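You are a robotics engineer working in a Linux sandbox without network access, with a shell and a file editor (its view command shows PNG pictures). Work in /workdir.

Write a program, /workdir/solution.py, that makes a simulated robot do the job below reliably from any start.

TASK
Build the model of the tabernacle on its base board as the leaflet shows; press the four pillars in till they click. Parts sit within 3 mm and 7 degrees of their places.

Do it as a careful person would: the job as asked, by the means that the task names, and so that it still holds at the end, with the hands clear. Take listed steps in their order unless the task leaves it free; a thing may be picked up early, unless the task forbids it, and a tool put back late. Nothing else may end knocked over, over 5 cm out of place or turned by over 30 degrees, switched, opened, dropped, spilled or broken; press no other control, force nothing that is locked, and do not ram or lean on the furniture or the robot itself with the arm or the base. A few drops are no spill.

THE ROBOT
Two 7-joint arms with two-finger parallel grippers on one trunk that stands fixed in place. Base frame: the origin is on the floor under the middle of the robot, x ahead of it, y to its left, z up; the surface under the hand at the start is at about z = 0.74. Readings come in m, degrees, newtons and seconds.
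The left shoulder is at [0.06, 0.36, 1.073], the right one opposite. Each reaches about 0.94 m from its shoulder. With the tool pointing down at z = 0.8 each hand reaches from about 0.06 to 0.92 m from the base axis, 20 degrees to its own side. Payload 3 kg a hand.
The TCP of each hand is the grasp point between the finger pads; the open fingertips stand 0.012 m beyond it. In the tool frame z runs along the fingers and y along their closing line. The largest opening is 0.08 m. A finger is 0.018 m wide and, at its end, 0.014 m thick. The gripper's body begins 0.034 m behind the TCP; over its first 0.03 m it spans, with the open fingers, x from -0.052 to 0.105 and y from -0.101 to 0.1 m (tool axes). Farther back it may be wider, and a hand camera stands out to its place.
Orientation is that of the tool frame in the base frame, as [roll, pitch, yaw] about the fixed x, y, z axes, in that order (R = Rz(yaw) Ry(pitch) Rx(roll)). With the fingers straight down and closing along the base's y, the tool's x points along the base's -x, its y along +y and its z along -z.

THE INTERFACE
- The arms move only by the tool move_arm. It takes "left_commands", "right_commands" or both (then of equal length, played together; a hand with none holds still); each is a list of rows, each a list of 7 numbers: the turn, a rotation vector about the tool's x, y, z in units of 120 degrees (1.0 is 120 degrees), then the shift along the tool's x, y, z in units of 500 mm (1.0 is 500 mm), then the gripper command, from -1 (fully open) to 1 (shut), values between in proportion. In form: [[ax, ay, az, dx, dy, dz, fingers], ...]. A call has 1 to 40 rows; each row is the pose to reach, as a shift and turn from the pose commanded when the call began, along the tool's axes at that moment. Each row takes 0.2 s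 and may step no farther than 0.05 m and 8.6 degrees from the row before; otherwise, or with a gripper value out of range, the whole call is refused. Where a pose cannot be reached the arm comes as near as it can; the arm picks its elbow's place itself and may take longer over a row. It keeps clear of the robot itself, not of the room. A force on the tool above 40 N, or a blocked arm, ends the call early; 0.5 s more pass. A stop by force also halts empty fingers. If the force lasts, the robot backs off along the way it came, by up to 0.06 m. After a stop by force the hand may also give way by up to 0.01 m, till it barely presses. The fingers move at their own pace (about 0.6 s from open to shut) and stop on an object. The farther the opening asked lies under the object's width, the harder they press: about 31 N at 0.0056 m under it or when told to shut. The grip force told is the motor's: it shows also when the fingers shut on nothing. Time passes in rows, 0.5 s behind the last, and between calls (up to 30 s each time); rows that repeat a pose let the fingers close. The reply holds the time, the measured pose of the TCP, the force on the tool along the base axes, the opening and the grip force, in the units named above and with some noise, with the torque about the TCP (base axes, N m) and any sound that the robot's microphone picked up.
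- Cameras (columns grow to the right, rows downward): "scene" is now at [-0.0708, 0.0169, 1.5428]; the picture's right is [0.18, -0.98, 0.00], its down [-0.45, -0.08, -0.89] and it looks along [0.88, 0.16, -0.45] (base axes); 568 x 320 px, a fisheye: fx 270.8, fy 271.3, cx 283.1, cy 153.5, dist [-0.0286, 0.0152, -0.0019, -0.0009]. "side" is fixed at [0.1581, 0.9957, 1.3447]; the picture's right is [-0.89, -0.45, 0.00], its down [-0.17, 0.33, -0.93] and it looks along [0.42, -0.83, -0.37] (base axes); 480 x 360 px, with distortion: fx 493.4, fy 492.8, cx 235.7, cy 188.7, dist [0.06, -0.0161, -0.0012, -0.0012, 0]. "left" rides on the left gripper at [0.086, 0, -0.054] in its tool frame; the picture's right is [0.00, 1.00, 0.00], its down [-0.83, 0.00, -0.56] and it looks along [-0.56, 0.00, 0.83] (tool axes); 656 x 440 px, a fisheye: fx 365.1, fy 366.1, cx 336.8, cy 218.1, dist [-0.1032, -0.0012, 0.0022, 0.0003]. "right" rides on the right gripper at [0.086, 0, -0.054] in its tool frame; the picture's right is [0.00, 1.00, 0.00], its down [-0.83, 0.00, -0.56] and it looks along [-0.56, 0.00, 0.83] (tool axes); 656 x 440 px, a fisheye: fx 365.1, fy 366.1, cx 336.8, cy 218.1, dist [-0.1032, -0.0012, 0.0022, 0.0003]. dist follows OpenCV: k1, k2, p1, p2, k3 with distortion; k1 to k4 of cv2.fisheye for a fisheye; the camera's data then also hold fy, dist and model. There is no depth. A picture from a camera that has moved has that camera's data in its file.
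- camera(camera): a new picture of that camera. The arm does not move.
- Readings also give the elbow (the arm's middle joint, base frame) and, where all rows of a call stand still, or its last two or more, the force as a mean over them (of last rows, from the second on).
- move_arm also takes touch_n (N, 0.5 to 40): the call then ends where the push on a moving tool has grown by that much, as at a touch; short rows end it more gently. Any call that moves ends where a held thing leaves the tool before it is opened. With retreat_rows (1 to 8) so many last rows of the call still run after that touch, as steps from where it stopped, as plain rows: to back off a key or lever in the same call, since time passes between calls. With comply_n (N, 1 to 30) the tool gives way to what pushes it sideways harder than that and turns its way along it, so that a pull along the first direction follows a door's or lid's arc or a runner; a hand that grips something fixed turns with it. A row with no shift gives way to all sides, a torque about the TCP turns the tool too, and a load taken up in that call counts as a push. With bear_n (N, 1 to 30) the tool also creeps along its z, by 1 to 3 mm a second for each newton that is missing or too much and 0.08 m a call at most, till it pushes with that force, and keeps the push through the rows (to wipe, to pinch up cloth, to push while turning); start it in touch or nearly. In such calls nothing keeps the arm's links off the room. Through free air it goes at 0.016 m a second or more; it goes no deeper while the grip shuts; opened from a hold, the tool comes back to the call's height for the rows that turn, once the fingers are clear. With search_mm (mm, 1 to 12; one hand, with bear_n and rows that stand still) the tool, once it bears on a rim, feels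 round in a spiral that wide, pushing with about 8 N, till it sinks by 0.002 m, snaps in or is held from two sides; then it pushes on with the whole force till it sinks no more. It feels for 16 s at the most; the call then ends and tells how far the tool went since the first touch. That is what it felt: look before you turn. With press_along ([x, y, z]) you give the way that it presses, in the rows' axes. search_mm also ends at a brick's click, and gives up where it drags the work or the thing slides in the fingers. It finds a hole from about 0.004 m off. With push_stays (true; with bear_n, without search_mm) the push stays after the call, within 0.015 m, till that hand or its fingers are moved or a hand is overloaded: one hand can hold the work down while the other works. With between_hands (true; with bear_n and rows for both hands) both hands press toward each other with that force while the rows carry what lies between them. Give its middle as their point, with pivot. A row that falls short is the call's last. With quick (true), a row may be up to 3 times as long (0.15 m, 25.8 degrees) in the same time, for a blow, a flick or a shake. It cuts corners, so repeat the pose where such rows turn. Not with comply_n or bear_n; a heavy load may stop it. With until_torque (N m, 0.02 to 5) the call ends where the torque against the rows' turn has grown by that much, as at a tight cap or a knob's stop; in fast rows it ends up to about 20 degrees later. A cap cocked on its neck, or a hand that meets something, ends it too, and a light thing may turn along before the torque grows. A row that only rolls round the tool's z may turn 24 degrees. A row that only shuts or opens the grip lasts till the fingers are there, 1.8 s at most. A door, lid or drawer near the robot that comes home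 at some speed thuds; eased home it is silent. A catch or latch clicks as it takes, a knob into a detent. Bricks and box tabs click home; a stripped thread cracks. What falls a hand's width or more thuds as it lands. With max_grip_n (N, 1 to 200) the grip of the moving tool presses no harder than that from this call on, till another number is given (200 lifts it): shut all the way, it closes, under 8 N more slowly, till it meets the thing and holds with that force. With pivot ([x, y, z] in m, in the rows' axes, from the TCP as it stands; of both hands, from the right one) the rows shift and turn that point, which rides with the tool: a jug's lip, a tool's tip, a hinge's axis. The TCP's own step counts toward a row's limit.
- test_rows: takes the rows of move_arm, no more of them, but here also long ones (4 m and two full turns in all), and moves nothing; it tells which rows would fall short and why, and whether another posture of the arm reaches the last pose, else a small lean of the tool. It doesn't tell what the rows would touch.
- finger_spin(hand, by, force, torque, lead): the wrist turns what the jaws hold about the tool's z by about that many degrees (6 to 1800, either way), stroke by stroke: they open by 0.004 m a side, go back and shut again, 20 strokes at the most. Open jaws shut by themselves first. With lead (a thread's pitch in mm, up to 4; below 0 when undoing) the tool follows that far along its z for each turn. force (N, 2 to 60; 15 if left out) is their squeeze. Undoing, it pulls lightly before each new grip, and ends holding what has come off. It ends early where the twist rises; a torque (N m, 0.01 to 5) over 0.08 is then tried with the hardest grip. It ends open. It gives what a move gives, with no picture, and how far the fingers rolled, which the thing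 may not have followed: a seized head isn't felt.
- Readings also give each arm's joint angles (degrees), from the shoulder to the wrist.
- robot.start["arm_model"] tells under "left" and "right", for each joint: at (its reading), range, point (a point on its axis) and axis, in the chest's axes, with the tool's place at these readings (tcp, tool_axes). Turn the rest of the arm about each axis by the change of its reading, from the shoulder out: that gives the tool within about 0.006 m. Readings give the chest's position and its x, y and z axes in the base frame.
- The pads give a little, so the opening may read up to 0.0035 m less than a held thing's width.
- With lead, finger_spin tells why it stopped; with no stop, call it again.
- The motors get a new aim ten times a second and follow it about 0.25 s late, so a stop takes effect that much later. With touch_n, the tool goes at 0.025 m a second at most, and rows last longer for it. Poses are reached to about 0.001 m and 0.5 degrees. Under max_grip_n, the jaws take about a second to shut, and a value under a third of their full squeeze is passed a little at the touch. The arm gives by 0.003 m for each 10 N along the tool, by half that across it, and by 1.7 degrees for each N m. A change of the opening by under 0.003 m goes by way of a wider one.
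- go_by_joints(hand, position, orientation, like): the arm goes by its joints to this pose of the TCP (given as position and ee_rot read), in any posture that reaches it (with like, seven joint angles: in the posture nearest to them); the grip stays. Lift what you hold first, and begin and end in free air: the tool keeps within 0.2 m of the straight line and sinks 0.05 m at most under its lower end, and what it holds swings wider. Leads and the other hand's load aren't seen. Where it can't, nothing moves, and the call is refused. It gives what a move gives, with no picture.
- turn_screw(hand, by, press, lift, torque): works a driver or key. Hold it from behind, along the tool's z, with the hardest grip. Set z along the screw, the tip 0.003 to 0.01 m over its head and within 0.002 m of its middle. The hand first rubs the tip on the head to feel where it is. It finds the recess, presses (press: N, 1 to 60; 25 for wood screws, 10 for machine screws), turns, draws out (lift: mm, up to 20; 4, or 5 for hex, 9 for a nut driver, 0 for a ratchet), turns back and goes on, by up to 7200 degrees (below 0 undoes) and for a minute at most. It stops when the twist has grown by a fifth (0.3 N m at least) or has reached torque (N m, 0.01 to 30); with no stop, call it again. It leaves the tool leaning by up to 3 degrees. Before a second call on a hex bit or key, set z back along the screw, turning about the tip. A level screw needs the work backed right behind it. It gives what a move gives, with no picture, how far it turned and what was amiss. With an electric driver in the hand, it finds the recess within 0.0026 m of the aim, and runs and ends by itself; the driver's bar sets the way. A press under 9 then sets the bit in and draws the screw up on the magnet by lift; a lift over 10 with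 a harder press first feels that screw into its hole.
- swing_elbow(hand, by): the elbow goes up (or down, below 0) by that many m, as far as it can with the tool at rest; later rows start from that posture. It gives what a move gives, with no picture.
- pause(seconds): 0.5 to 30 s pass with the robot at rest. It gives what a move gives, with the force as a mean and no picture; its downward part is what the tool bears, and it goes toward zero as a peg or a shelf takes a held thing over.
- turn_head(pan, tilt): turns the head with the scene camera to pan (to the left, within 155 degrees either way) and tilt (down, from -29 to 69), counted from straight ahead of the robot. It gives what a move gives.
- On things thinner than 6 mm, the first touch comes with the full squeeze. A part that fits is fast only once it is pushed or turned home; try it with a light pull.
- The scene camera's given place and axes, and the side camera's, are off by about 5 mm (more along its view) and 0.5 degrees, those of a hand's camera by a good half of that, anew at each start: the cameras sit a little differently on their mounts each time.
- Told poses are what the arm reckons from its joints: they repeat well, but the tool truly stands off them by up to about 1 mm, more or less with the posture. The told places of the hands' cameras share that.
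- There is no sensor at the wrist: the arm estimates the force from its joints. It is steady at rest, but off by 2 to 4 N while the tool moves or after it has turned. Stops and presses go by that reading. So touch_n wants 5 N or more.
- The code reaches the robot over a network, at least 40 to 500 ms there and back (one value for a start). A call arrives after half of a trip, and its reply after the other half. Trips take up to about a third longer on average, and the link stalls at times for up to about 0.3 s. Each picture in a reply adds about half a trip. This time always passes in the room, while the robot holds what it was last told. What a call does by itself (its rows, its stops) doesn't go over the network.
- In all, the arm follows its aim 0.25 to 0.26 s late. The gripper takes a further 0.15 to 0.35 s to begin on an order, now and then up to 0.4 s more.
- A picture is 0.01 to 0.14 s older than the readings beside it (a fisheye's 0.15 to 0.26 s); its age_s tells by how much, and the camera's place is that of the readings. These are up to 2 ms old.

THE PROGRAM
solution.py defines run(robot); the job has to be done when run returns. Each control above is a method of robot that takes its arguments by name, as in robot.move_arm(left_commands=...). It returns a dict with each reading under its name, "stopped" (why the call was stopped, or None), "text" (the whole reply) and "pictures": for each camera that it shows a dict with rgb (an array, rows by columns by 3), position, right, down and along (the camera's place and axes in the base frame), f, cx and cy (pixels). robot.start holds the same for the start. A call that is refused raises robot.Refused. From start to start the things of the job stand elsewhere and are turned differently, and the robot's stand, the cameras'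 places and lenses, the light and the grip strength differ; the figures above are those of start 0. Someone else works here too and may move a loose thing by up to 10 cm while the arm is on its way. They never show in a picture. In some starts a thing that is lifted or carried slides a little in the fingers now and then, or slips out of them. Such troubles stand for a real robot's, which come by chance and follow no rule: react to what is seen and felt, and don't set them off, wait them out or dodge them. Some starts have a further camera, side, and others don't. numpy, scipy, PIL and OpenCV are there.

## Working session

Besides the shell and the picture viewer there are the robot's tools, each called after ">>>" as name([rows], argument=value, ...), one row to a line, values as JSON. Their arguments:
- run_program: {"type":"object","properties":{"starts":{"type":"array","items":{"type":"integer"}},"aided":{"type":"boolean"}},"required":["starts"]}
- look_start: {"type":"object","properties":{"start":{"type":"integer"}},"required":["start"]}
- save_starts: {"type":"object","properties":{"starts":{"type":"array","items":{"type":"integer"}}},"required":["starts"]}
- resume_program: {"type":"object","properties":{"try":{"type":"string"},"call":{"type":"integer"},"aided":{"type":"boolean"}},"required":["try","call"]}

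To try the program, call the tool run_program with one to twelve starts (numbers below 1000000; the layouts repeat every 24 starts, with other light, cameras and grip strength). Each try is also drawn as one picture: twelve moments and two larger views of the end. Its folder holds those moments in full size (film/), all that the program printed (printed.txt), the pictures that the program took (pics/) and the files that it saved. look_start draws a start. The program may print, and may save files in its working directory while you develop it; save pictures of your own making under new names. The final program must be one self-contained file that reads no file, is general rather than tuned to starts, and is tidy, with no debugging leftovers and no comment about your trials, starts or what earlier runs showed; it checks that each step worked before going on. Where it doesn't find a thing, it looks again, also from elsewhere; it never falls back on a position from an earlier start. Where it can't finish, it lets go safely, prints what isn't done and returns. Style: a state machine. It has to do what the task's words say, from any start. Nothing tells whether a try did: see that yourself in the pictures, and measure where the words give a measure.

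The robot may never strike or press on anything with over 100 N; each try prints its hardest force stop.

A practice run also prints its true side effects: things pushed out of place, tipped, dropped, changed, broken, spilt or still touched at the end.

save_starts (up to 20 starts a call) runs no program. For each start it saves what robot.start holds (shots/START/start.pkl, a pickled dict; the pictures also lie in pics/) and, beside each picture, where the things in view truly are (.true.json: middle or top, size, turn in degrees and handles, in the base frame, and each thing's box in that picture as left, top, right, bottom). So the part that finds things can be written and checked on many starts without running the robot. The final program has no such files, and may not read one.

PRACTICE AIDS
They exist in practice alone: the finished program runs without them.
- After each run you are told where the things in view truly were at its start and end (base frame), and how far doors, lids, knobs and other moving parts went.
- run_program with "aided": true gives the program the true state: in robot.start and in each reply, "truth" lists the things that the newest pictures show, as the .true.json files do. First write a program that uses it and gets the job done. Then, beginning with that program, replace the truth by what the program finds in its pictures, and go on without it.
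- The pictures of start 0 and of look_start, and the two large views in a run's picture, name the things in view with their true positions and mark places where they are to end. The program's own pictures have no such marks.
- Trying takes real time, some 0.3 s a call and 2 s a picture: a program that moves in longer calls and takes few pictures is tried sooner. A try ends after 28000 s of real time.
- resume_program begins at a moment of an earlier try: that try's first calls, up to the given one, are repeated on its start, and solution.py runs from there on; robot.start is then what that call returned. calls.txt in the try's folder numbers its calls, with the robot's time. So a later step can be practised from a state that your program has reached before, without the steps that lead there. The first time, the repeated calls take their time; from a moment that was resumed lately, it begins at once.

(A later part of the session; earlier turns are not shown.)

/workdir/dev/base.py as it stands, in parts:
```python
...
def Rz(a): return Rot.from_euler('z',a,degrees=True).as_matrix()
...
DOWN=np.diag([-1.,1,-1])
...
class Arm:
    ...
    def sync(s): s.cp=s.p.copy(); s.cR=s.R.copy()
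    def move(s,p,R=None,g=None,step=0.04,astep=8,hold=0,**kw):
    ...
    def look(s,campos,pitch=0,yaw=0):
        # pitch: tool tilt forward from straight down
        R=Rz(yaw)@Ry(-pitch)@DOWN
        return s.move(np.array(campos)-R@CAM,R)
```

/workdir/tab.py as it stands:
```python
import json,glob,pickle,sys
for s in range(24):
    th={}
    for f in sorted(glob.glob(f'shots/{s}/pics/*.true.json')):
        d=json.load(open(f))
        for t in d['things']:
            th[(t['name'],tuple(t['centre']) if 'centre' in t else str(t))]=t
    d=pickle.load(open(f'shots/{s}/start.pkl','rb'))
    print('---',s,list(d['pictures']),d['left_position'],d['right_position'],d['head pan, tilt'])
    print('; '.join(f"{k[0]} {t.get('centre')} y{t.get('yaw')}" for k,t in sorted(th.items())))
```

View /workdir/v/a.png

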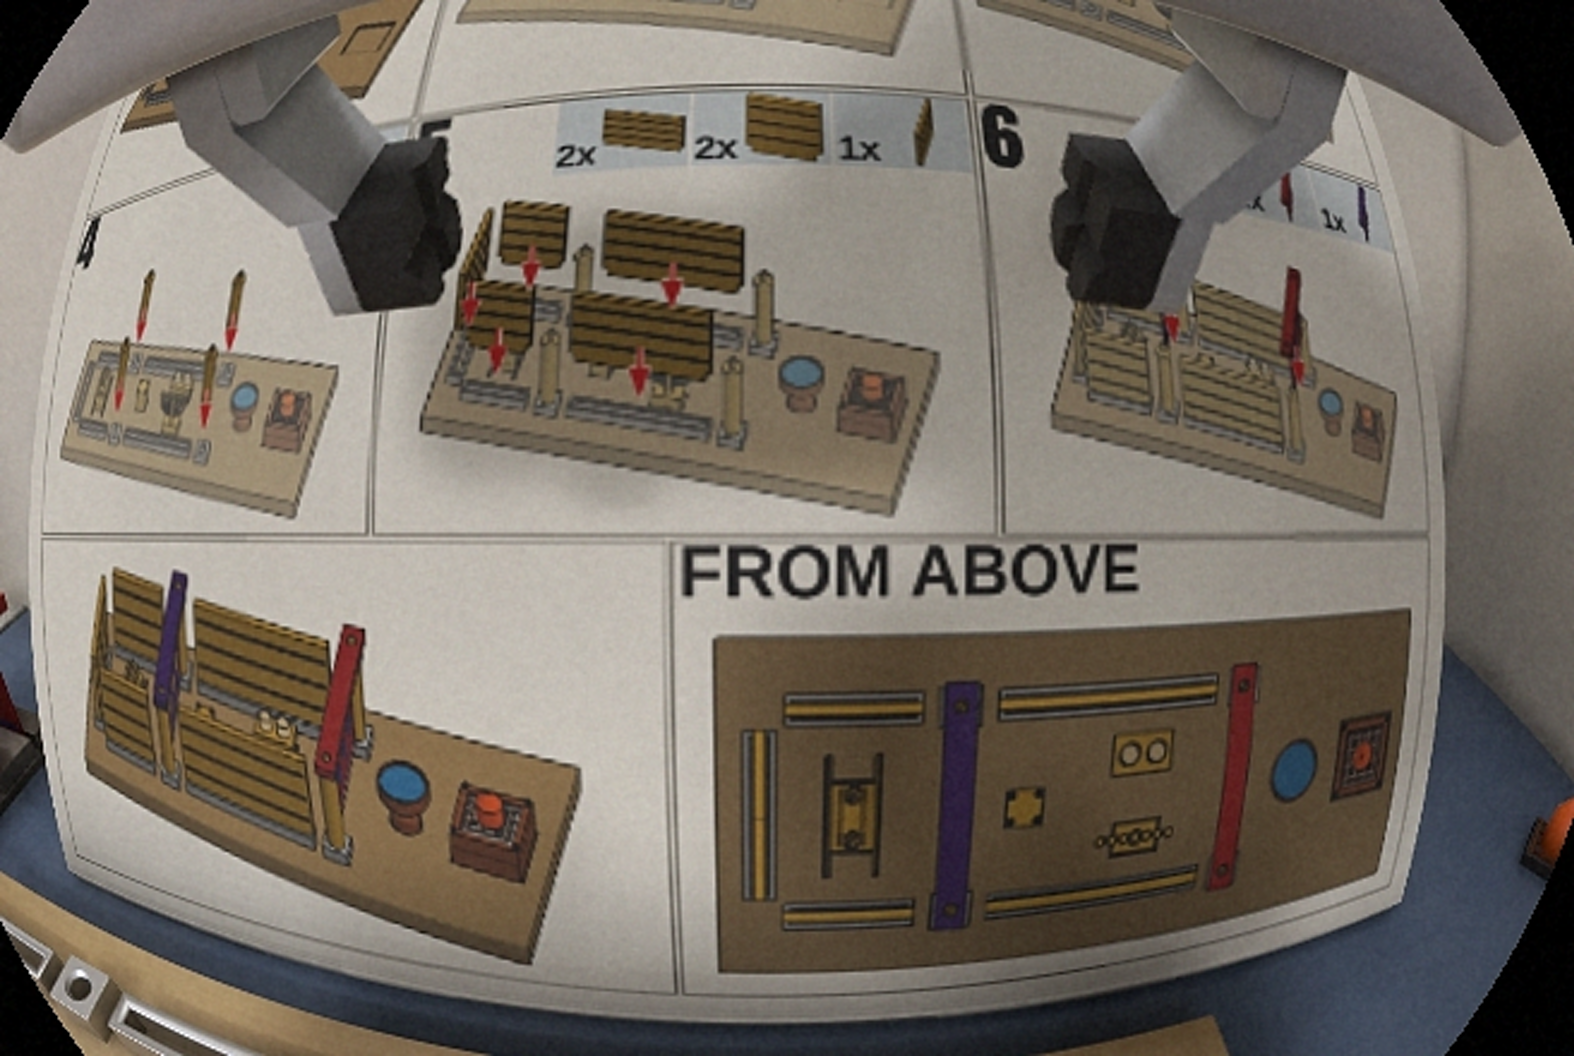

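View /workdir/v/b.png

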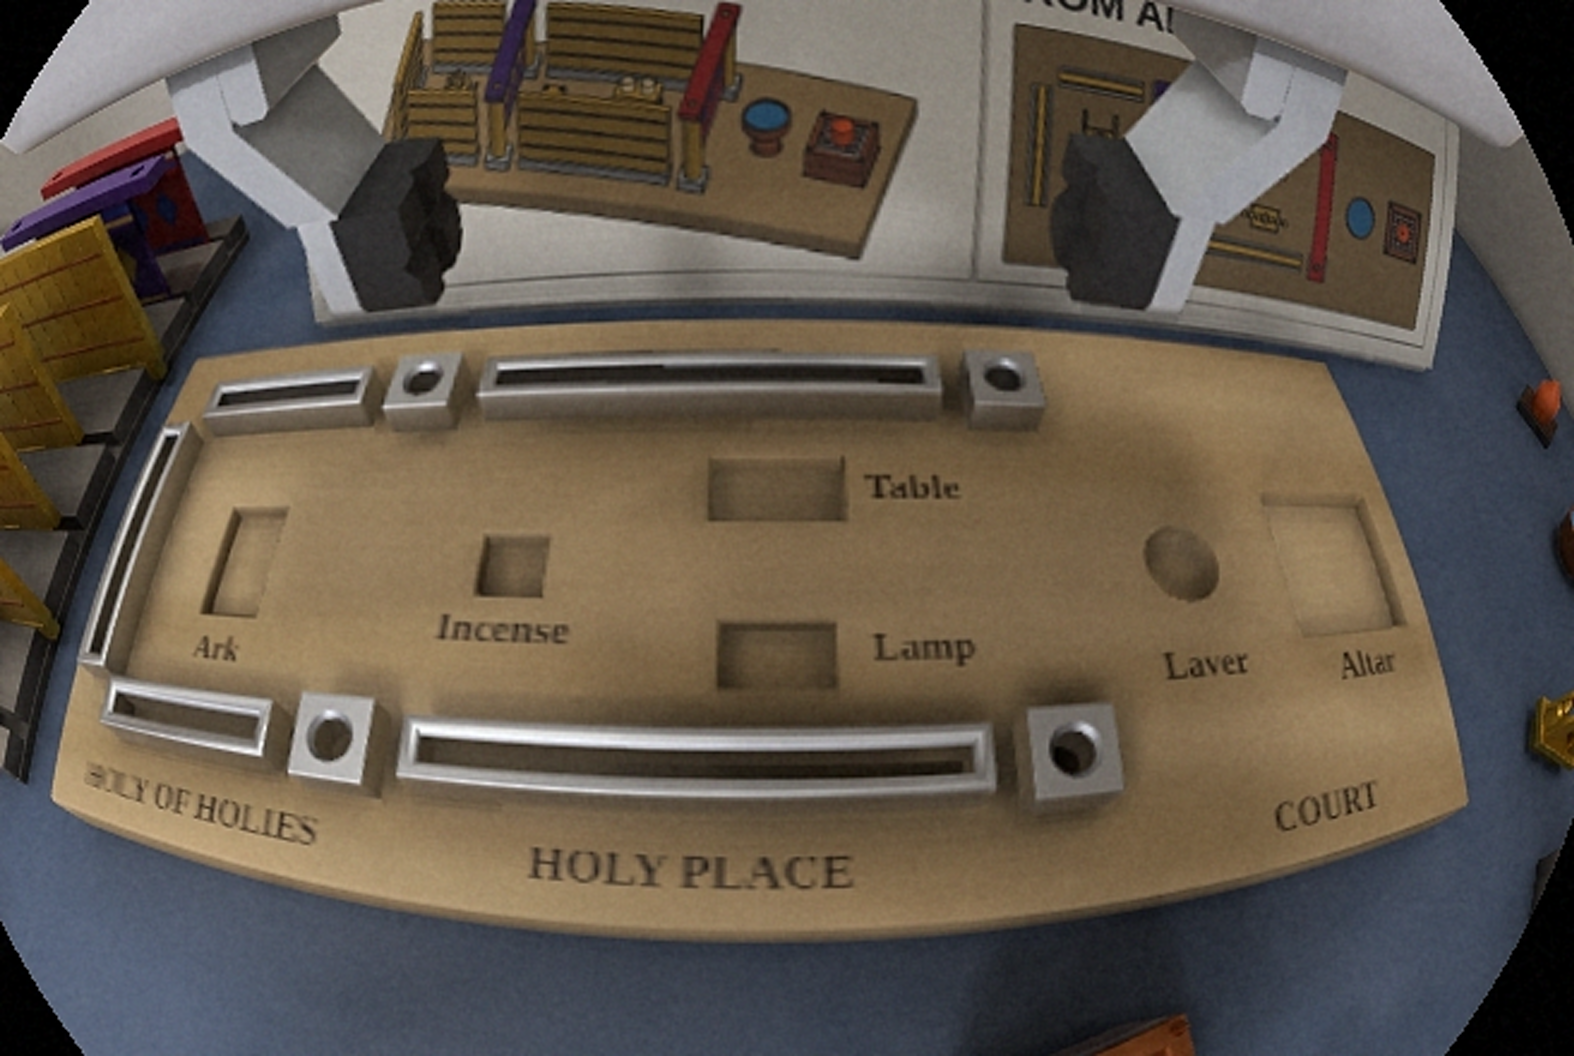

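```bash
cd /workdir; sed -n 10,40p runs/005_start0/printed.txt | cut -c1-3500; python3 tab.py | cut -c1-1200 | tail -18; cat shots/*/pics/*.true.json | grep -o '"name": "[^"]*"' | sort | uniq -c
```

```text
(0.74, -0.19, 0.91) [ 0.8414 -0.1901  0.9133] 15.325473070144653 ['right']
taken
dict_keys(['stopped', 'text', 'taken', 'truth', 'pictures'])
[{'name': 'model base board', 'centre': [0.755, -0.108, 0.755], 'size': [0.364, 0.15, 0.03], 'yaw': -90.0, 'tilt': 0, 'foot_top_z': [0.74, 0.77]}, {'name': 'model ark', 'centre': [0.616, 0.153, 0.752], 'size': [0.024, 0.054, 0.025], 'yaw': 39.0, 'tilt': 0, 'foot_top_z': [0.74, 0.765]}, {'name': 'winged ark lid', 'centre': [0.691, -0.37, 0.753], 'size': [0.018, 0.03, 0.026], 'yaw': 150.0, 'tilt': 0, 'foot_top_z': [0.74, 0.766]}, {'name': 'incense altar', 'centre': [0.599, -0.239, 0.757], 'size': [0.016, 0.016, 0.035], 'yaw': 27.0, 'tilt': 0, 'foot_top_z': [0.74, 0.775]}, {'name': 'showbread table', 'centre': [0.639, -0.458, 0.756], 'size': [0.03, 0.018, 0.031], 'yaw': 73.0, 'tilt': 0, 'foot_top_z': [0.74, 0.771]}, {'name': 'seven-branched lampstand', 'centre': [0.576, -0.084, 0.764], 'size': [0.039, 0.014, 0.049], 'yaw': -27.0, 'tilt': 0, 'foot_top_z': [0.74, 0.789]}, {'name': 'laver foot', 'centre': [0.928, 0.254, 0.753], 'size': [0.018, 0.018, 0.026], 'yaw': 10.0, 'tilt': 0, 'foot_top_z': [0.74, 0.766]}, {'name': 'laver basin', 'centre': [0.763, -0.443, 0.749], 'size': [0.032, 0.032, 0.018], 'yaw': -139.0, 'tilt': 0, 'foot_top_z': [0.74, 0.757]}, {'name': 'bronze altar', 'centre': [0.63, -0.169, 0.757], 'size': [0.04, 0.04, 0.034], 'yaw': -167.0, 'tilt': 0, 'foot_top_z': [0.74, 0.774]}, {'name': 'fire grate', 'centre': [0.842, -0.477, 0.754], 'size': [0.028, 0.028, 0.028], 'yaw': 120.0, 'tilt': 0, 'foot_top_z': [0.74, 0.768]},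 {'name': 'end wall panel', 'centre': [0.771, 0.156, 0.783], 'size': [0.076, 0.005, 0.076], 'yaw': -91.0, 'tilt': 0, 'foot_top_z': [0.745, 0.82]}, {'name': 'short wall panel', 'centre': [0.701, 0.157, 0.783], 'size': [0.056, 0.005, 0.076], 'yaw': -91.0, 'tilt': 0, 'foot_top_z': [0.745, 0.82]}, {'name': 'short wall panel', 'centre': [0.806, 0.155, 0.783], 'size': [0.056, 0.005, 0.076], 'yaw': -91.0, 'tilt': 0, 'foot_top_z': [0.745, 0.82]}, {'name': 'long wall panel', 'centre': [0.736, 0.156, 0.783], 'size': [0.108, 0.005, 0.076], 'yaw': -91.0, 'tilt': 0, 'foot_top_z': [0.745, 0.82]}, {'name': 'long wall panel', 'centre': [0.841, 0.154, 0.783], 'size': [0.108, 0.005, 0.076], 'yaw': -91.0, 'tilt': 0, 'foot_top_z': [0.745, 0.82]}, {'name': 'purple veil panel', 'centre': [0.876, 0.154, 0.78], 'size': [0.112, 0.014, 0.071], 'yaw': -91.0, 'tilt': 0, 'foot_top_z': [0.745, 0.816]}]
t: 18.1
left_position: [0.4998, 0.4496, 1.0501]
left_ee_rot: [-180.0, 0.1, -180.0]
left_ft_force: [-1.3, -0.8, 0.0]
left_moment: [0.04, -0.09, -0.07]
left_finger_gap: 0.0801
left_gripper_force: 0.0
left_joint angles: [-3.5, -15.8, -7.7, 139.0, -2.5, 56.5, -9.5]
left_elbow: [0.0519, 0.371, 1.3991]
right_position: [0.746, -0.2007, 0.8564]
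right_ee_rot: [-179.8, 0.1, -180.0]
right_ft_force: [0.2, -0.4, 0.9]
right_moment: [-0.08, -0.01, -0.18]
right_finger_gap: 0.0801
right_gripper_force: 0.1
right_joint angles: [0.8, 43.0, 15.0, 88.9, -13.6, 49.8, 20.7]
right_elbow: [0.333, -0.3349, 1.2499]
right joints allow a turn about the tool's z of: [130.0, -250.0]
chest position: [-0.0001, 0.0001, 1.073]
chest axes: [[1.0, 0.0, -0.0001], [0.0, 1.0, 0.0], [0.0001, 0.0, 1.0]]
head pan, tilt: [10.3, 27.0]
(0.66, -0.2, 0.91) [ 0.746  -0.2007  0.8564] 16.880001306533813 ['right']
t: 19.4
left_position: [0.4997, 0.4496, 1.0502]
left_ee_rot: [179.9, 0.1, -180.0]
left_ft_force: [-2.0, -2.3, 0.2]
left_moment: [0.19, -0.2, -0.13]
--- 15 ['scene', 'right', 'left', 'side'] [0.6516, 0.032, 0.99] [0.4888, -0.4085, 1.0554] [-33.5, 31.8]
bronze altar [0.597, -0.457, 0.757] y104.0; end wall panel [0.67, 0.105, 0.783] y-93.0; fire grate [0.628, -0.191, 0.754] y-53.0; incense altar [0.584, -0.277, 0.757] y-140.0; laver basin [0.632, -0.298, 0.749] y-100.0; laver foot [0.643, 0.001, 0.753] y175.0; long wall panel [0.635, 0.107, 0.783] y-93.0; long wall panel [0.74, 0.102, 0.783] y-93.0; model ark [0.612, -0.133, 0.752] y93.0; model base board [0.76, -0.167, 0.755] y-90.0; purple veil panel [0.775, 0.1, 0.78] y-93.0; seven-branched lampstand [0.55, -0.116, 0.764] y50.0; short wall panel [0.6, 0.108, 0.783] y-93.0; short wall panel [0.705, 0.103, 0.783] y-93.0; showbread table [0.576, -0.35, 0.756] y100.0; winged ark lid [0.564, -0.229, 0.753] y142.0
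--- 16 ['scene', 'right', 'left', 'side'] [0.5811, 0.032, 1.0786] [0.4324, -0.3506, 1.0012] [-19.7, 46.1]
bronze altar [0.753, -0.489, 0.757] y-117.0; end wall panel [0.636, 0.094, 0.783] y-90.0; fire grate [0.555, -0.333, 0.754] y-115.0; incense altar [0.577, -0.259, 0.757] y-32.0; laver basin [0.904, -0.476, 0.749] y160.0; laver foot [0.834, 0.175, 0.753] y-131.0; long wall panel [0.601, 0.094, 0.783] y-90.0; long wall panel [0.706, 0.093, 0.783] y-90.0; model ark [0.595, -0.022, 0.752] y149.0; model base board [0.747, -0.178, 0.755] y-86.0; purple veil panel [0.741, 0.093, 0.78] y-90.0; seven-branched lampstand [0.594, -0.128, 0.764] y129.0; short wall panel [0.566, 0.094, 0.783] y-90.0; short wall panel [0.671, 0.093, 0.783] y-90.0; showbread table [0.627, -0.209, 0.756] y-108.0; winged ark lid [0.812, -0.477, 0.753] y138.0
--- 17 ['scene', 'right', 'left', 'side'] [0.6438, 0.1677, 1.03] [0.52, -0.4197, 1.0829] [-28.8, 55.6]
bronze altar [0.598, -0.213, 0.757] y-8.0; end wall panel [0.763, 0.133, 0.783] y-87.0; fire grate [0.693, -0.454, 0.754] y16.0; incense altar [0.569, -0.323, 0.757] y93.0; laver basin [0.757, -0.415, 0.749] y-25.0; laver foot [0.586, 0.011, 0.753] y113.0; long wall panel [0.728, 0.131, 0.783] y-87.0; long wall panel [0.833, 0.136, 0.783] y-87.0; model ark [0.594, -0.044, 0.752] y2.0; model base board [0.725, -0.156, 0.755] y-87.0; purple veil panel [0.868, 0.138, 0.78] y-87.0; seven-branched lampstand [0.57, -0.514, 0.764] y-163.0; short wall panel [0.693, 0.129, 0.783] y-87.0; short wall panel [0.798, 0.135, 0.783] y-87.0; showbread table [0.792, -0.512, 0.756] y143.0; winged ark lid [0.812, -0.4, 0.753] y-85.0
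--- 18 ['scene', 'right', 'left', 'side'] [0.4093, 0.0375, 1.0656] [0.4667, -0.3954, 0.9986] [-20.1, 26.0]
bronze altar [0.759, -0.536, 0.757] y170.0; end wall panel [0.633, 0.122, 0.783] y-87.0; fire grate [0.77, -0.482, 0.754] y-167.0; incense altar [0.603, -0.288, 0.757] y179.0; laver basin [0.825, -0.44, 0.749] y-139.0; laver foot [0.634, 0.207, 0.753] y68.0; long wall panel [0.598, 0.12, 0.783] y-87.0; long wall panel [0.703, 0.125, 0.783] y-87.0; model ark [0.597, -0.081, 0.752] y-48.0; model base board [0.744, -0.148, 0.755] y-90.0; purple veil panel [0.738, 0.127, 0.78] y-87.0; seven-branched lampstand [0.76, -0.394, 0.764] y-92.0; short wall panel [0.563, 0.119, 0.783] y-87.0; short wall panel [0.668, 0.124, 0.783] y-87.0; showbread table [0.568, -0.33, 0.756] y-99.0; winged ark lid [0.628, -0.529, 0.753] y-81.0
--- 19 ['scene', 'right', 'left', 'side'] [0.6272, 0.1368, 1.0684] [0.4673, -0.2994, 1.0033] [7.9, 23.8]
bronze altar [0.916, -0.474, 0.757] y36.0; end wall panel [0.655, 0.13, 0.783] y-83.0; fire grate [0.588, -0.552, 0.754] y-3.0; incense altar [0.633, -0.105, 0.757] y-39.0; laver basin [0.772, -0.469, 0.749] y179.0; laver foot [0.861, 0.121, 0.753] y79.0; long wall panel [0.62, 0.126, 0.783] y-83.0; long wall panel [0.724, 0.139, 0.783] y-83.0; model ark [0.572, -0.246, 0.752] y92.0; model base board [0.756, -0.161, 0.755] y-88.0; purple veil panel [0.759, 0.143, 0.78] y-83.0; seven-branched lampstand [0.813, -0.406, 0.764] y13.0; short wall panel [0.586, 0.122, 0.783] y-83.0; short wall panel [0.69, 0.135, 0.783] y-83.0; showbread table [0.618, -0.059, 0.756] y57.0; winged ark lid [0.578, -0.366, 0.753] y-163.0
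--- 20 ['scene', 'right', 'left', 'side'] [0.4814, 0.0608, 0.9985] [0.488, -0.4834, 0.9929] [-19.7, 30.0]
bronze altar [0.848, -0.534, 0.757] y-66.0; end wall panel [0.655, 0.13, 0.783] y-81.0; fire grate [0.786, -0.503, 0.754] y-143.0; incense altar [0.621, -0.24, 0.757] y75.0; laver basin [0.768, -0.428, 0.749] y-65.0; laver foot [0.566, -0.248, 0.753] y-119.0; long wall panel [0.621, 0.125, 0.783] y-81.0; long wall panel [0.724, 0.14, 0.783] y-81.0; model ark [0.594, -0.105, 0.752] y-75.0; model base board [0.731, -0.144, 0.755] y-91.0; purple veil panel [0.759, 0.145, 0.78] y-81.0; seven-branched lampstand [0.631, -0.394, 0.764] y-80.0; short wall panel [0.586, 0.119, 0.783] y-81.0; short wall panel [0.69, 0.135, 0.783] y-81.0; showbread table [0.573, -0.554, 0.756] y-6.0; winged ark lid [0.832, -0.428, 0.753] y109.0
--- 21 ['scene', 'right', 'left', 'side'] [0.5832, 0.2042, 1.0464] [0.5024, -0.2905, 1.0263] [-1.2, 37.8]
bronze altar [0.624, -0.192, 0.757] y-163.0; end wall panel [0.704, 0.118, 0.783] y-96.0; fire grate [0.889, -0.481, 0.754] y179.0; incense altar [0.647, -0.113, 0.757] y80.0; laver basin [0.613, -0.522, 0.749] y-132.0; laver foot [0.624, -0.024, 0.753] y-97.0; long wall panel [0.67, 0.121, 0.783] y-96.0; long wall panel [0.774, 0.11, 0.783] y-96.0; model ark [0.629, -0.315, 0.752] y137.0; model base board [0.759, -0.167, 0.755] y-91.0; purple veil panel [0.809, 0.107, 0.78] y-96.0; seven-branched lampstand [0.799, -0.488, 0.764] y-135.0; short wall panel [0.635, 0.125, 0.783] y-96.0; short wall panel [0.739, 0.114, 0.783] y-96.0; showbread table [0.583, -0.071, 0.756] y-62.0; winged ark lid [0.682, -0.452, 0.753] y-155.0
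--- 22 ['scene', 'right', 'left', 'side'] [0.4822, 0.0536, 0.9825] [0.4955, -0.4868, 1.0697] [-0.2, 40.3]
bronze altar [0.71, -0.477, 0.757] y6.0; end wall panel [0.678, 0.115, 0.783] y-80.0; fire grate [0.586, -0.186, 0.754] y47.0; incense altar [0.618, -0.004, 0.757] y34.0; laver basin [0.694, -0.414, 0.749] y-13.0; laver foot [0.557, 0.021, 0.753] y159.0; long wall panel [0.643, 0.109, 0.783] y-80.0; long wall panel [0.747, 0.127, 0.783] y-80.0; model ark [0.591, -0.134, 0.752] y101.0; model base board [0.738, -0.17, 0.755] y-90.0; purple veil panel [0.781, 0.133, 0.78] y-80.0; seven-branched lampstand [0.587, -0.062, 0.764] y-90.0; short wall panel [0.609, 0.104, 0.783] y-80.0; short wall panel [0.712, 0.121, 0.783] y-80.0; showbread table [0.576, -0.51, 0.756] y168.0; winged ark lid [0.652, -0.528, 0.753] y-37.0
--- 23 ['scene', 'right', 'left', 'side'] [0.5575, 0.0392, 1.0803] [0.4787, -0.3885, 1.0522] [0.4, 39.0]
bronze altar [0.649, -0.3, 0.757] y43.0; end wall panel [0.731, 0.13, 0.783] y-97.0; fire grate [0.869, -0.408, 0.754] y120.0; incense altar [0.637, -0.002, 0.757] y153.0; laver basin [0.799, -0.542, 0.749] y-151.0; laver foot [0.61, 0.047, 0.753] y-178.0; long wall panel [0.697, 0.134, 0.783] y-97.0; long wall panel [0.801, 0.122, 0.783] y-97.0; model ark [0.618, -0.195, 0.752] y-20.0; model base board [0.806, -0.18, 0.755] y-89.0; purple veil panel [0.836, 0.117, 0.78] y-97.0; seven-branched lampstand [0.734, -0.504, 0.764] y157.0; short wall panel [0.662, 0.139, 0.783] y-97.0; short wall panel [0.766, 0.126, 0.783] y-97.0; showbread table [0.771, -0.425, 0.756] y-58.0; winged ark lid [0.861, -0.5, 0.753] y-13.0
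     96 "name": "bronze altar"
     96 "name": "end wall panel"
     96 "name": "fire grate"
     96 "name": "incense altar"
     96 "name": "laver basin"
     96 "name": "laver foot"
    192 "name": "long wall panel"
     96 "name": "model ark"
     96 "name": "model base board"
     96 "name": "purple veil panel"
     96 "name": "seven-branched lampstand"
    192 "name": "short wall panel"
     96 "name": "showbread table"
     96 "name": "winged ark lid"
```

View /workdir/runs/005_start0/film.png

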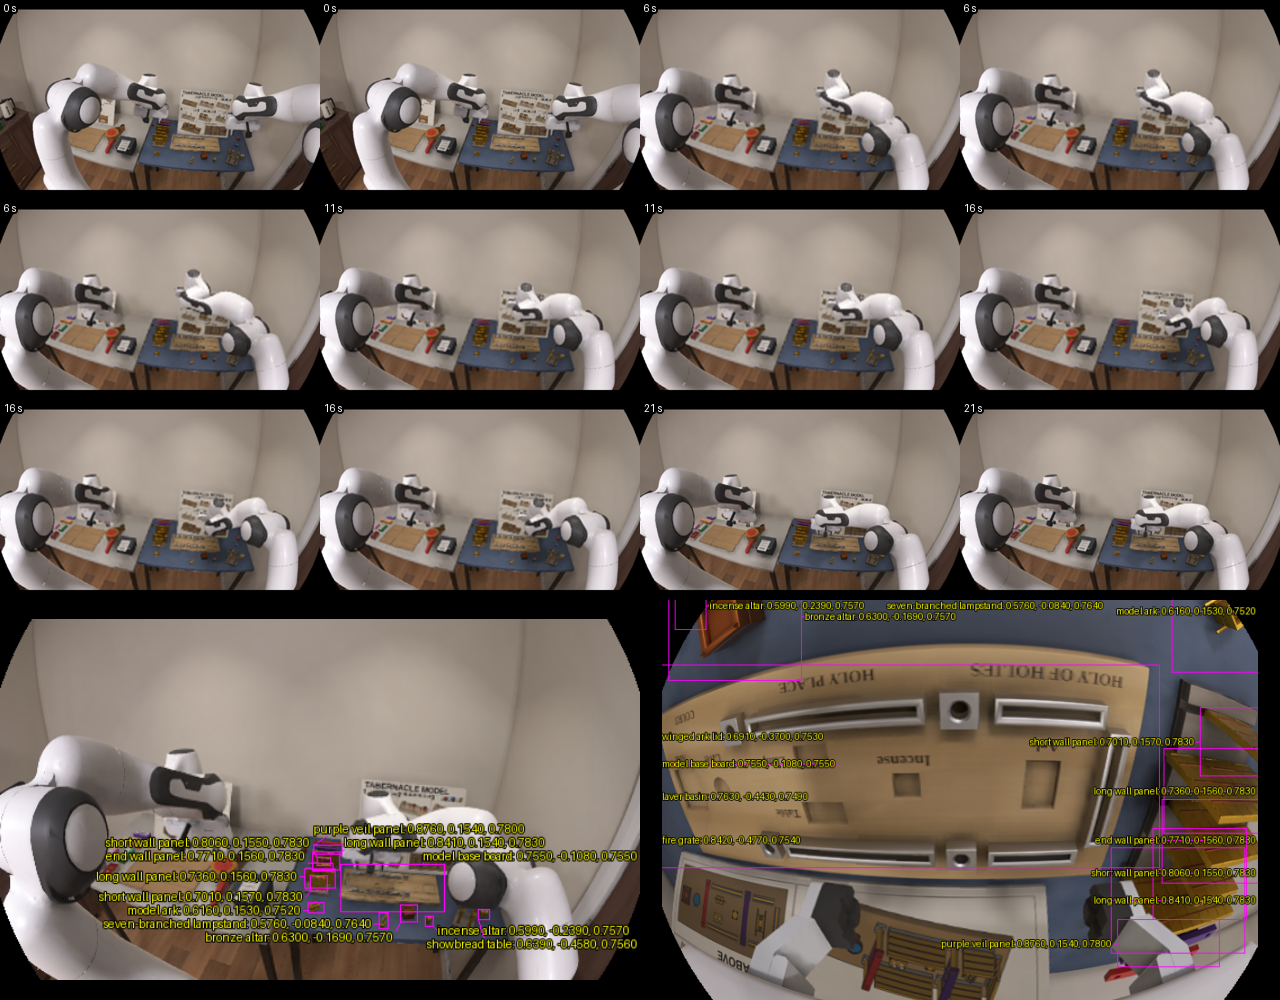

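```bash
cd /workdir; cat >> dev/base.py <<'E'
def aim(arm,pt,dist,elev,yaw):
    # camera looks at pt from dist, elevation elev, heading yaw
    d=Rz(yaw)@np.array([np.cos(np.radians(elev)),0,-np.sin(np.radians(elev))])
    return arm.look(np.array(pt)-dist*d,pitch=56-elev,yaw=yaw)
SHOTS=[]
def snap(robot,arm,tag):
    robot.pause(seconds=0.5)
    rep=robot.camera(camera=arm.side)
    p=rep['pictures'][arm.side]
    SHOTS.append(dict(tag=tag,pic=p,p=arm.p.copy(),R=arm.R.copy(),side=arm.side,truth=rep.get('truth'),q=arm.rep[arm.side+'_joint angles']))
    return p
def dump(name='shots.pkl'): pickle.dump(SHOTS,open(name,'wb'))
E
cat > dev/e2.py <<'E'
def run(robot):
    R=Arm(robot,'right'); L=Arm(robot,'left')
    T={t['name']:t for t in robot.start['truth']}
    L.move([0.5,0.45,1.05])
    for n in ['seven-branched lampstand','bronze altar','incense altar','winged ark lid','showbread table','laver basin','fire grate','model ark','laver foot']:
        c=np.array(T[n]['centre'])
        A=R if c[1]<-0.02 else L
        if A is L and R.p[1]>-0.3: R.move([0.5,-0.45,1.05],DOWN)
        A.move([A.p[0],A.p[1],0.93])
        A.move([min(c[0],0.8)-0.05,c[1],0.93],DOWN)
        y0=(T[n]['yaw']+45)%90-45
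        y1=y0-90 if y0>0 else y0+90
        for dist,el,yaw in [(0.125,75,y0),(0.125,56,y0),(0.125,25,y0),(0.125,25,(y0+y1)/2),(0.125,25,y1),(0.125,56,y1)]:
            aim(A,c,dist,el,yaw); snap(robot,A,(n,el,yaw))
            print(n,el,yaw,A.p,np.linalg.norm(A.p-A.cp))
            if np.linalg.norm(A.p-A.cp)>0.004: A.sync()
    dump()
E
cat dev/base.py dev/e2.py > solution.py
```

```text
(no output)
```

>>> run_program(starts=[15], aided=true)

```text
start 15: the program ran to its end; ended at 201 s after 182 calls; force stops 0; side effects: pressed on flush door with the arm or base; picture: runs/006_start15/film.png
truly, at the start (base frame, m): model base board middle [0.76, -0.167, 0.755], turned -90.0 degrees; model ark middle [0.612, -0.133, 0.752], turned 93.0 degrees; winged ark lid middle [0.564, -0.229, 0.753], turned 142.0 degrees; incense altar middle [0.584, -0.277, 0.757], turned -140.0 degrees; showbread table middle [0.576, -0.35, 0.756], turned 100.0 degrees; seven-branched lampstand middle [0.55, -0.116, 0.764], turned 50.0 degrees; laver foot middle [0.643, 0.001, 0.753], turned 175.0 degrees; laver basin middle [0.632, -0.298, 0.749], turned -100.0 degrees; bronze altar middle [0.597, -0.457, 0.757], turned 104.0 degrees; fire grate middle [0.628, -0.191, 0.754], turned -53.0 degrees; end wall panel middle [0.67, 0.105, 0.783], turned -93.0 degrees; short wall panel middle [0.6, 0.108, 0.783], turned -93.0 degrees; short wall panel middle [0.705, 0.103, 0.783], turned -93.0 degrees; long wall panel middle [0.635, 0.107, 0.783], turned -93.0 degrees; long wall panel middle [0.74, 0.102, 0.783], turned -93.0 degrees; purple veil panel middle [0.775, 0.1, 0.78], turned -93.0 degrees
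truly, at the end (base frame, m): model base board middle [0.76, -0.167, 0.755], turned -90.0 degrees; model ark middle [0.612, -0.133, 0.752], turned 93.0 degrees; winged ark lid middle [0.564, -0.259, 0.753], turned 136.0 degrees; incense altar middle [0.584, -0.277, 0.757], turned -140.0 degrees; showbread table middle [0.576, -0.35, 0.756], turned 100.0 degrees; seven-branched lampstand middle [0.55, -0.116, 0.764], turned 50.0 degrees; laver foot middle [0.643, 0.001, 0.753], turned 175.0 degrees; laver basin middle [0.632, -0.298, 0.749], turned -100.0 degrees; bronze altar middle [0.597, -0.457, 0.757], turned 104.0 degrees; fire grate middle [0.628, -0.191, 0.754], turned -53.0 degrees; end wall panel middle [0.64, 0.105, 0.783], turned -97.0 degrees; short wall panel middle [0.571, 0.114, 0.783], turned -97.0 degrees; short wall panel middle [0.674, 0.101, 0.783], turned -97.0 degrees; long wall panel middle [0.607, 0.094, 0.783], turned -97.0 degrees; long wall panel middle [0.709, 0.097, 0.783], turned -97.0 degrees; purple veil panel middle [0.746, 0.092, 0.78], turned -97.0 degrees
-0.277   0.8063] 0.017176306541875373
winged ark lid 75 -38.0 [ 0.5482 -0.2562  0.8002] 0.04165470793463613
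winged ark lid 56 -38.0 [ 0.5492 -0.2558  0.8001] 0.03235973617422288
winged ark lid 25 -38.0 [ 0.5547 -0.2226  0.8039] 0.0008434674879756511
winged ark lid 25 7.0 [ 0.5522 -0.2301  0.8041] 0.0004453229884180611
winged ark lid 25 52.0 [ 0.5572 -0.2383  0.8037] 0.00046118206312749355
winged ark lid 56 52.0 [ 0.5742 -0.2164  0.8028] 0.00034530177942784714
showbread table 75 10.0 [ 0.6069 -0.345   0.7968] 0.0009915395485378309
showbread table 56 10.0 [ 0.5916 -0.3477  0.8053] 0.0006482939497926679
showbread table 25 10.0 [ 0.5651 -0.3521  0.8063] 0.0008673297264445907
showbread table 25 -35.0 [ 0.5662 -0.3439  0.8064] 0.000795064659090672
showbread table 25 -80.0 [ 0.5739 -0.3386  0.8063] 0.000566473876424364
showbread table 56 -80.0 [ 0.5791 -0.3659  0.805 ] 0.0007006514272561462
laver basin 75 -10.0 [ 0.6626 -0.3032  0.7901] 0.0007042456629550522
laver basin 56 -10.0 [ 0.6481 -0.3013  0.7986] 0.0005607221191164082
laver basin 25 -10.0 [ 0.6206 -0.297   0.7993] 0.0011847065312243937
laver basin 25 35.0 [ 0.622  -0.3048  0.7987] 0.0011926327653815421
laver basin 25 80.0 [ 0.6301 -0.3105  0.7989] 0.001317400478771176
laver basin 56 80.0 [ 0.6354 -0.2825  0.7985] 0.0007132354204051392
fire grate 75 37.0 [ 0.6533 -0.1723  0.7957] 0.00030209448155995406
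fire grate 56 37.0 [ 0.6413 -0.1809  0.8029] 0.0009462915523397984
fire grate 25 37.0 [ 0.6186 -0.1988  0.8045] 0.000795931524680608
fire grate 25 -8.0 [ 0.6172 -0.1905  0.8048] 0.0014171002273448724
fire grate 25 -53.0 [ 0.6218 -0.1824  0.8055] 0.00135690245789213
fire grate 56 -53.0 [ 0.6377 -0.2036  0.8027] 0.0009650839983043703
model ark 75 3.0 [ 0.6434 -0.1312  0.7938] 0.00020520587772610428
model ark 56 3.0 [ 0.6287 -0.1331  0.8012] 0.0012079325720675894
model ark 25 3.0 [ 0.5998 -0.1341  0.8034] 0.0008738872096052155
model ark 25 -42.0 [ 0.6036 -0.126   0.8028] 0.0009335271927220287
model ark 25 -87.0 [ 0.6117 -0.1216  0.803 ] 0.0004954931212615964
model ark 56 -87.0 [ 0.6135 -0.1493  0.8018] 0.0007141605395994654
laver foot 75 -5.0 [ 0.6736 -0.0029  0.7941] 0.00146162114084203
laver foot 56 -5.0 [ 0.6592 -0.0017  0.8031] 0.0013886604990791219
laver foot 25 -5.0 [0.6319 0.0004 0.8066] 0.0032668699888445487
laver foot 25 40.0 [ 0.6335 -0.0086  0.8046] 0.0022346626725296627
laver foot 25 85.0 [ 0.6417 -0.0118  0.8046] 0.0013563764150612764
laver foot 56 85.0 [0.6448 0.0154 0.8033] 0.0018152239337283869
```

```bash
cd /workdir; head -30 runs/006_start15/printed.txt; ls runs/006_start15; python3 - <<'E'
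import pickle,numpy as np
S=pickle.load(open('/workdir/runs/006_start15/shots.pkl','rb'))
prev=None
for i,s in enumerate(S):
    T={(t['name'],k):(t['centre'],t['yaw']) for k,t in enumerate(s['truth'])}
    ch={k[0]:v for k,v in T.items() if prev and k in prev and prev[k]!=v}
    print(i,s['tag'],s['side'],s['q'],len(T),ch)
    prev=T
E
```

```text
seven-branched lampstand 75 -40.0 [ 0.5741 -0.1359  0.8059] 0.0003523598016925012
seven-branched lampstand 56 -40.0 [ 0.5617 -0.1255  0.8133] 0.0011100522882013372
seven-branched lampstand 25 -40.0 [ 0.5409 -0.1082  0.8149] 0.0002659661294665892
seven-branched lampstand 25 5.0 [ 0.538  -0.117   0.8145] 0.00043923375104628764
seven-branched lampstand 25 50.0 [ 0.5427 -0.1255  0.8146] 0.0006025684915801164
seven-branched lampstand 56 50.0 [ 0.5602 -0.1042  0.8137] 0.0005589533238570572
stopped stopped in row 4 (right hand): the arm was blocked (forearm on something outside); the commanded pose is now the measured one
bronze altar 75 14.0 [ 0.6106 -0.4557  0.8331] 0.0
bronze altar 56 14.0 [ 0.6139 -0.4526  0.8072] 0.0014872145516233695
stopped stopped in row 3 (right hand): the arm was blocked; the commanded pose is now the measured one
bronze altar 25 14.0 [ 0.6066 -0.4534  0.8066] 0.0
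bronze altar 25 -31.0 [ 0.5863 -0.4517  0.8072] 0.001165420580227887
bronze altar 25 -76.0 [ 0.5938 -0.4464  0.8067] 0.0014381021735377793
bronze altar 56 -76.0 [ 0.6007 -0.473   0.8059] 0.0008443681708599897
incense altar 75 40.0 [ 0.6082 -0.2566  0.7992] 0.0005867247170849157
incense altar 56 40.0 [ 0.5964 -0.2666  0.8069] 0.00028279997610508443
incense altar 25 40.0 [ 0.5755 -0.2842  0.8081] 0.0006773600012066482
incense altar 25 -5.0 [ 0.5723 -0.2764  0.8074] 0.0006072574101294839
incense altar 25 -50.0 [ 0.5765 -0.2677  0.8075] 0.00044676052763257515
incense altar 56 -50.0 [ 0.5824 -0.277   0.8063] 0.017176306541875373
winged ark lid 75 -38.0 [ 0.5482 -0.2562  0.8002] 0.04165470793463613
winged ark lid 56 -38.0 [ 0.5492 -0.2558  0.8001] 0.03235973617422288
winged ark lid 25 -38.0 [ 0.5547 -0.2226  0.8039] 0.0008434674879756511
winged ark lid 25 7.0 [ 0.5522 -0.2301  0.8041] 0.0004453229884180611
winged ark lid 25 52.0 [ 0.5572 -0.2383  0.8037] 0.00046118206312749355
winged ark lid 56 52.0 [ 0.5742 -0.2164  0.8028] 0.00034530177942784714
showbread table 75 10.0 [ 0.6069 -0.345   0.7968] 0.0009915395485378309
showbread table 56 10.0 [ 0.5916 -0.3477  0.8053] 0.0006482939497926679
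showbread table 25 10.0 [ 0.5651 -0.3521  0.8063] 0.0008673297264445907
showbread table 25 -35.0 [ 0.5662 -0.3439  0.8064] 0.000795064659090672
calls.txt
film
film.png
pics
printed.txt
shots.pkl
solution.py
0 ('seven-branched lampstand', 75, -40.0) right [6.2, 32.0, 14.1, 116.5, 12.9, 43.3, 48.6] 16 {}
1 ('seven-branched lampstand', 56, -40.0) right [21.3, 26.1, 3.5, 125.9, -3.6, 28.1, 67.4] 16 {}
2 ('seven-branched lampstand', 25, -40.0) right [62.9, 28.6, -31.5, 130.3, -43.8, 22.6, 116.1] 16 {}
3 ('seven-branched lampstand', 25, 5.0) right [76.9, 41.8, -56.3, 137.3, -54.1, -22.3, 88.9] 16 {}
4 ('seven-branched lampstand', 25, 50.0) right [35.8, 34.7, -26.3, 130.8, -71.6, -32.3, 43.6] 16 {}
5 ('seven-branched lampstand', 56, 50.0) right [-15.5, 36.2, 41.2, 121.6, -40.1, 37.0, 3.8] 16 {}
6 ('bronze altar', 75, 14.0) right [-36.1, 32.6, 29.0, 113.1, -25.4, 54.7, -1.9] 16 {}
7 ('bronze altar', 56, 14.0) right [-39.8, 32.0, 28.7, 122.8, -29.0, 32.0, -3.4] 16 {}
8 ('bronze altar', 25, 14.0) right [-42.1, 30.5, 28.4, 128.7, -30.4, 20.3, -3.5] 16 {}
9 ('bronze altar', 25, -31.0) right [32.6, 35.8, -42.9, 142.6, -22.7, -19.6, 55.8] 16 {}
10 ('bronze altar', 25, -76.0) right [50.2, 41.4, -50.6, 133.7, -0.5, 13.9, 85.2] 16 {}
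11 ('bronze altar', 56, -76.0) right [7.5, 28.5, -18.0, 125.4, 17.6, 28.6, 51.7] 16 {}
12 ('incense altar', 75, 40.0) right [18.4, 34.4, -5.8, 110.5, -6.7, 52.7, -22.2] 16 {}
13 ('incense altar', 56, 40.0) right [11.0, 25.9, -1.0, 127.9, 1.0, 26.0, -31.1] 16 {}
14 ('incense altar', 25, 40.0) right [-41.8, 36.0, 47.3, 144.4, 18.0, -14.3, -64.2] 16 {}
15 ('incense altar', 25, -5.0) right [-8.3, 33.6, 30.4, 139.8, 52.5, -32.8, -36.4] 16 {}
16 ('incense altar', 25, -50.0) right [38.7, 43.7, -13.3, 105.5, 137.6, -32.6, -64.0] 16 {}
17 ('incense altar', 56, -50.0) right [30.1, 43.0, -14.0, 99.0, 163.4, -32.5, -96.3] 16 {}
18 ('winged ark lid', 75, -38.0) right [11.1, 39.0, 5.8, 103.6, 164.9, -32.4, -127.0] 16 {}
19 ('winged ark lid', 56, -38.0) right [11.3, 39.2, 5.7, 103.2, 164.8, -32.6, -126.0] 16 {}
20 ('winged ark lid', 25, -38.0) right [51.4, 42.4, -21.0, 110.8, 141.1, -25.3, -70.3] 16 {}
21 ('winged ark lid', 25, 7.0) right [72.8, 38.3, -45.8, 131.8, 128.2, 13.2, -93.2] 16 {'winged ark lid': ([0.564, -0.259, 0.753], 136.0)}
22 ('winged ark lid', 25, 52.0) right [67.2, 35.9, -52.4, 135.7, 106.4, 42.1, -123.1] 16 {}
23 ('winged ark lid', 56, 52.0) right [76.3, 48.4, -58.6, 124.5, 62.7, 46.0, -76.7] 16 {}
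24 ('showbread table', 75, 10.0) right [56.6, 59.9, -61.1, 107.6, 50.7, 71.2, -38.8] 16 {}
25 ('showbread table', 56, 10.0) right [65.1, 51.5, -62.1, 124.8, 66.5, 49.3, -50.9] 16 {}
26 ('showbread table', 25, 10.0) right [68.2, 43.0, -57.7, 137.2, 122.9, 30.7, -100.5] 16 {}
27 ('showbread table', 25, -35.0) right [50.4, 38.4, -30.4, 126.9, 113.3, -9.6, -51.3] 16 {}
28 ('showbread table', 25, -80.0) right [85.0, 70.7, -67.4, 129.1, 56.9, 40.4, 61.0] 16 {}
29 ('showbread table', 56, -80.0) right [64.8, 50.9, -62.9, 127.1, 67.6, 48.9, 35.6] 16 {}
30 ('laver basin', 75, -10.0) right [43.4, 57.1, -48.4, 93.6, 46.2, 72.8, -12.2] 16 {}
31 ('laver basin', 56, -10.0) right [55.9, 49.8, -51.6, 113.4, 56.2, 46.2, -19.2] 16 {}
32 ('laver basin', 25, -10.0) right [59.9, 45.2, -41.6, 122.2, 113.9, 8.2, -68.8] 16 {}
33 ('laver basin', 25, 35.0) right [57.8, 43.2, -50.8, 126.9, 109.0, 39.2, -111.3] 16 {}
34 ('laver basin', 25, 80.0) right [46.5, 46.6, -51.4, 117.4, 84.6, 64.6, -137.7] 16 {}
35 ('laver basin', 56, 80.0) right [65.7, 57.3, -60.6, 114.6, 66.4, 53.1, -111.8] 16 {}
36 ('fire grate', 75, 37.0) right [65.9, 70.8, -63.6, 88.7, 53.5, 78.9, -46.0] 16 {}
37 ('fire grate', 56, 37.0) right [74.0, 62.9, -63.6, 108.3, 69.3, 59.2, -59.3] 16 {}
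38 ('fire grate', 25, 37.0) right [75.9, 51.5, -58.0, 125.3, 113.4, 41.8, -99.5] 16 {}
39 ('fire grate', 25, -8.0) right [78.6, 53.4, -49.8, 121.9, 98.1, 12.4, -38.3] 16 {}
40 ('fire grate', 25, -53.0) right [91.3, 73.7, -66.1, 117.9, 59.6, 37.4, 48.6] 16 {}
41 ('fire grate', 56, -53.0) right [70.7, 57.7, -59.8, 110.8, 64.9, 54.5, 29.9] 16 {}
42 ('model ark', 75, 3.0) right [58.0, 60.2, -49.7, 88.1, 48.7, 75.8, -9.2] 16 {}
43 ('model ark', 56, 3.0) right [70.4, 52.6, -52.3, 108.5, 56.3, 49.6, -15.1] 16 {}
44 ('model ark', 25, 3.0) right [76.0, 47.6, -41.9, 119.8, 104.0, 7.3, -54.9] 16 {}
45 ('model ark', 25, -42.0) right [94.9, 69.6, -62.9, 118.9, 58.4, 31.4, 43.7] 16 {}
46 ('model ark', 25, -87.0) right [88.5, 79.4, -71.0, 100.5, 49.4, 66.5, 90.8] 16 {}
47 ('model ark', 56, -87.0) right [80.3, 62.4, -64.4, 111.9, 70.5, 58.2, 67.4] 16 {}
48 ('laver foot', 75, -5.0) left [24.0, 63.4, 8.1, 57.8, 0.4, 76.8, 23.5] 16 {}
49 ('laver foot', 56, -5.0) left [27.0, 46.7, 4.8, 89.6, -4.6, 43.8, 28.7] 16 {}
50 ('laver foot', 25, -5.0) left [55.5, 42.8, -25.6, 114.0, -22.2, -0.2, 57.4] 16 {'end wall panel': ([0.668, 0.105, 0.783], -93.0), 'short wall panel': ([0.703, 0.103, 0.783], -93.0), 'long wall panel': ([0.738, 0.101, 0.783], -93.0), 'purple veil panel': ([0.773, 0.099, 0.78], -93.0)}
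51 ('laver foot', 25, 40.0) left [70.4, 51.4, -37.1, 100.1, -4.7, 32.5, 89.9] 16 {'end wall panel': ([0.64, 0.105, 0.783], -97.0), 'short wall panel': ([0.674, 0.101, 0.783], -97.0), 'long wall panel': ([0.709, 0.097, 0.783], -97.0), 'purple veil panel': ([0.746, 0.092, 0.78], -97.0)}
52 ('laver foot', 25, 85.0) left [65.0, 64.7, -39.9, 71.1, 10.8, 71.0, 118.8] 16 {'long wall panel': ([0.607, 0.094, 0.783], -97.0)}
53 ('laver foot', 56, 85.0) left [58.0, 49.5, -32.0, 93.9, 33.6, 46.8, 96.3] 16 {}
```

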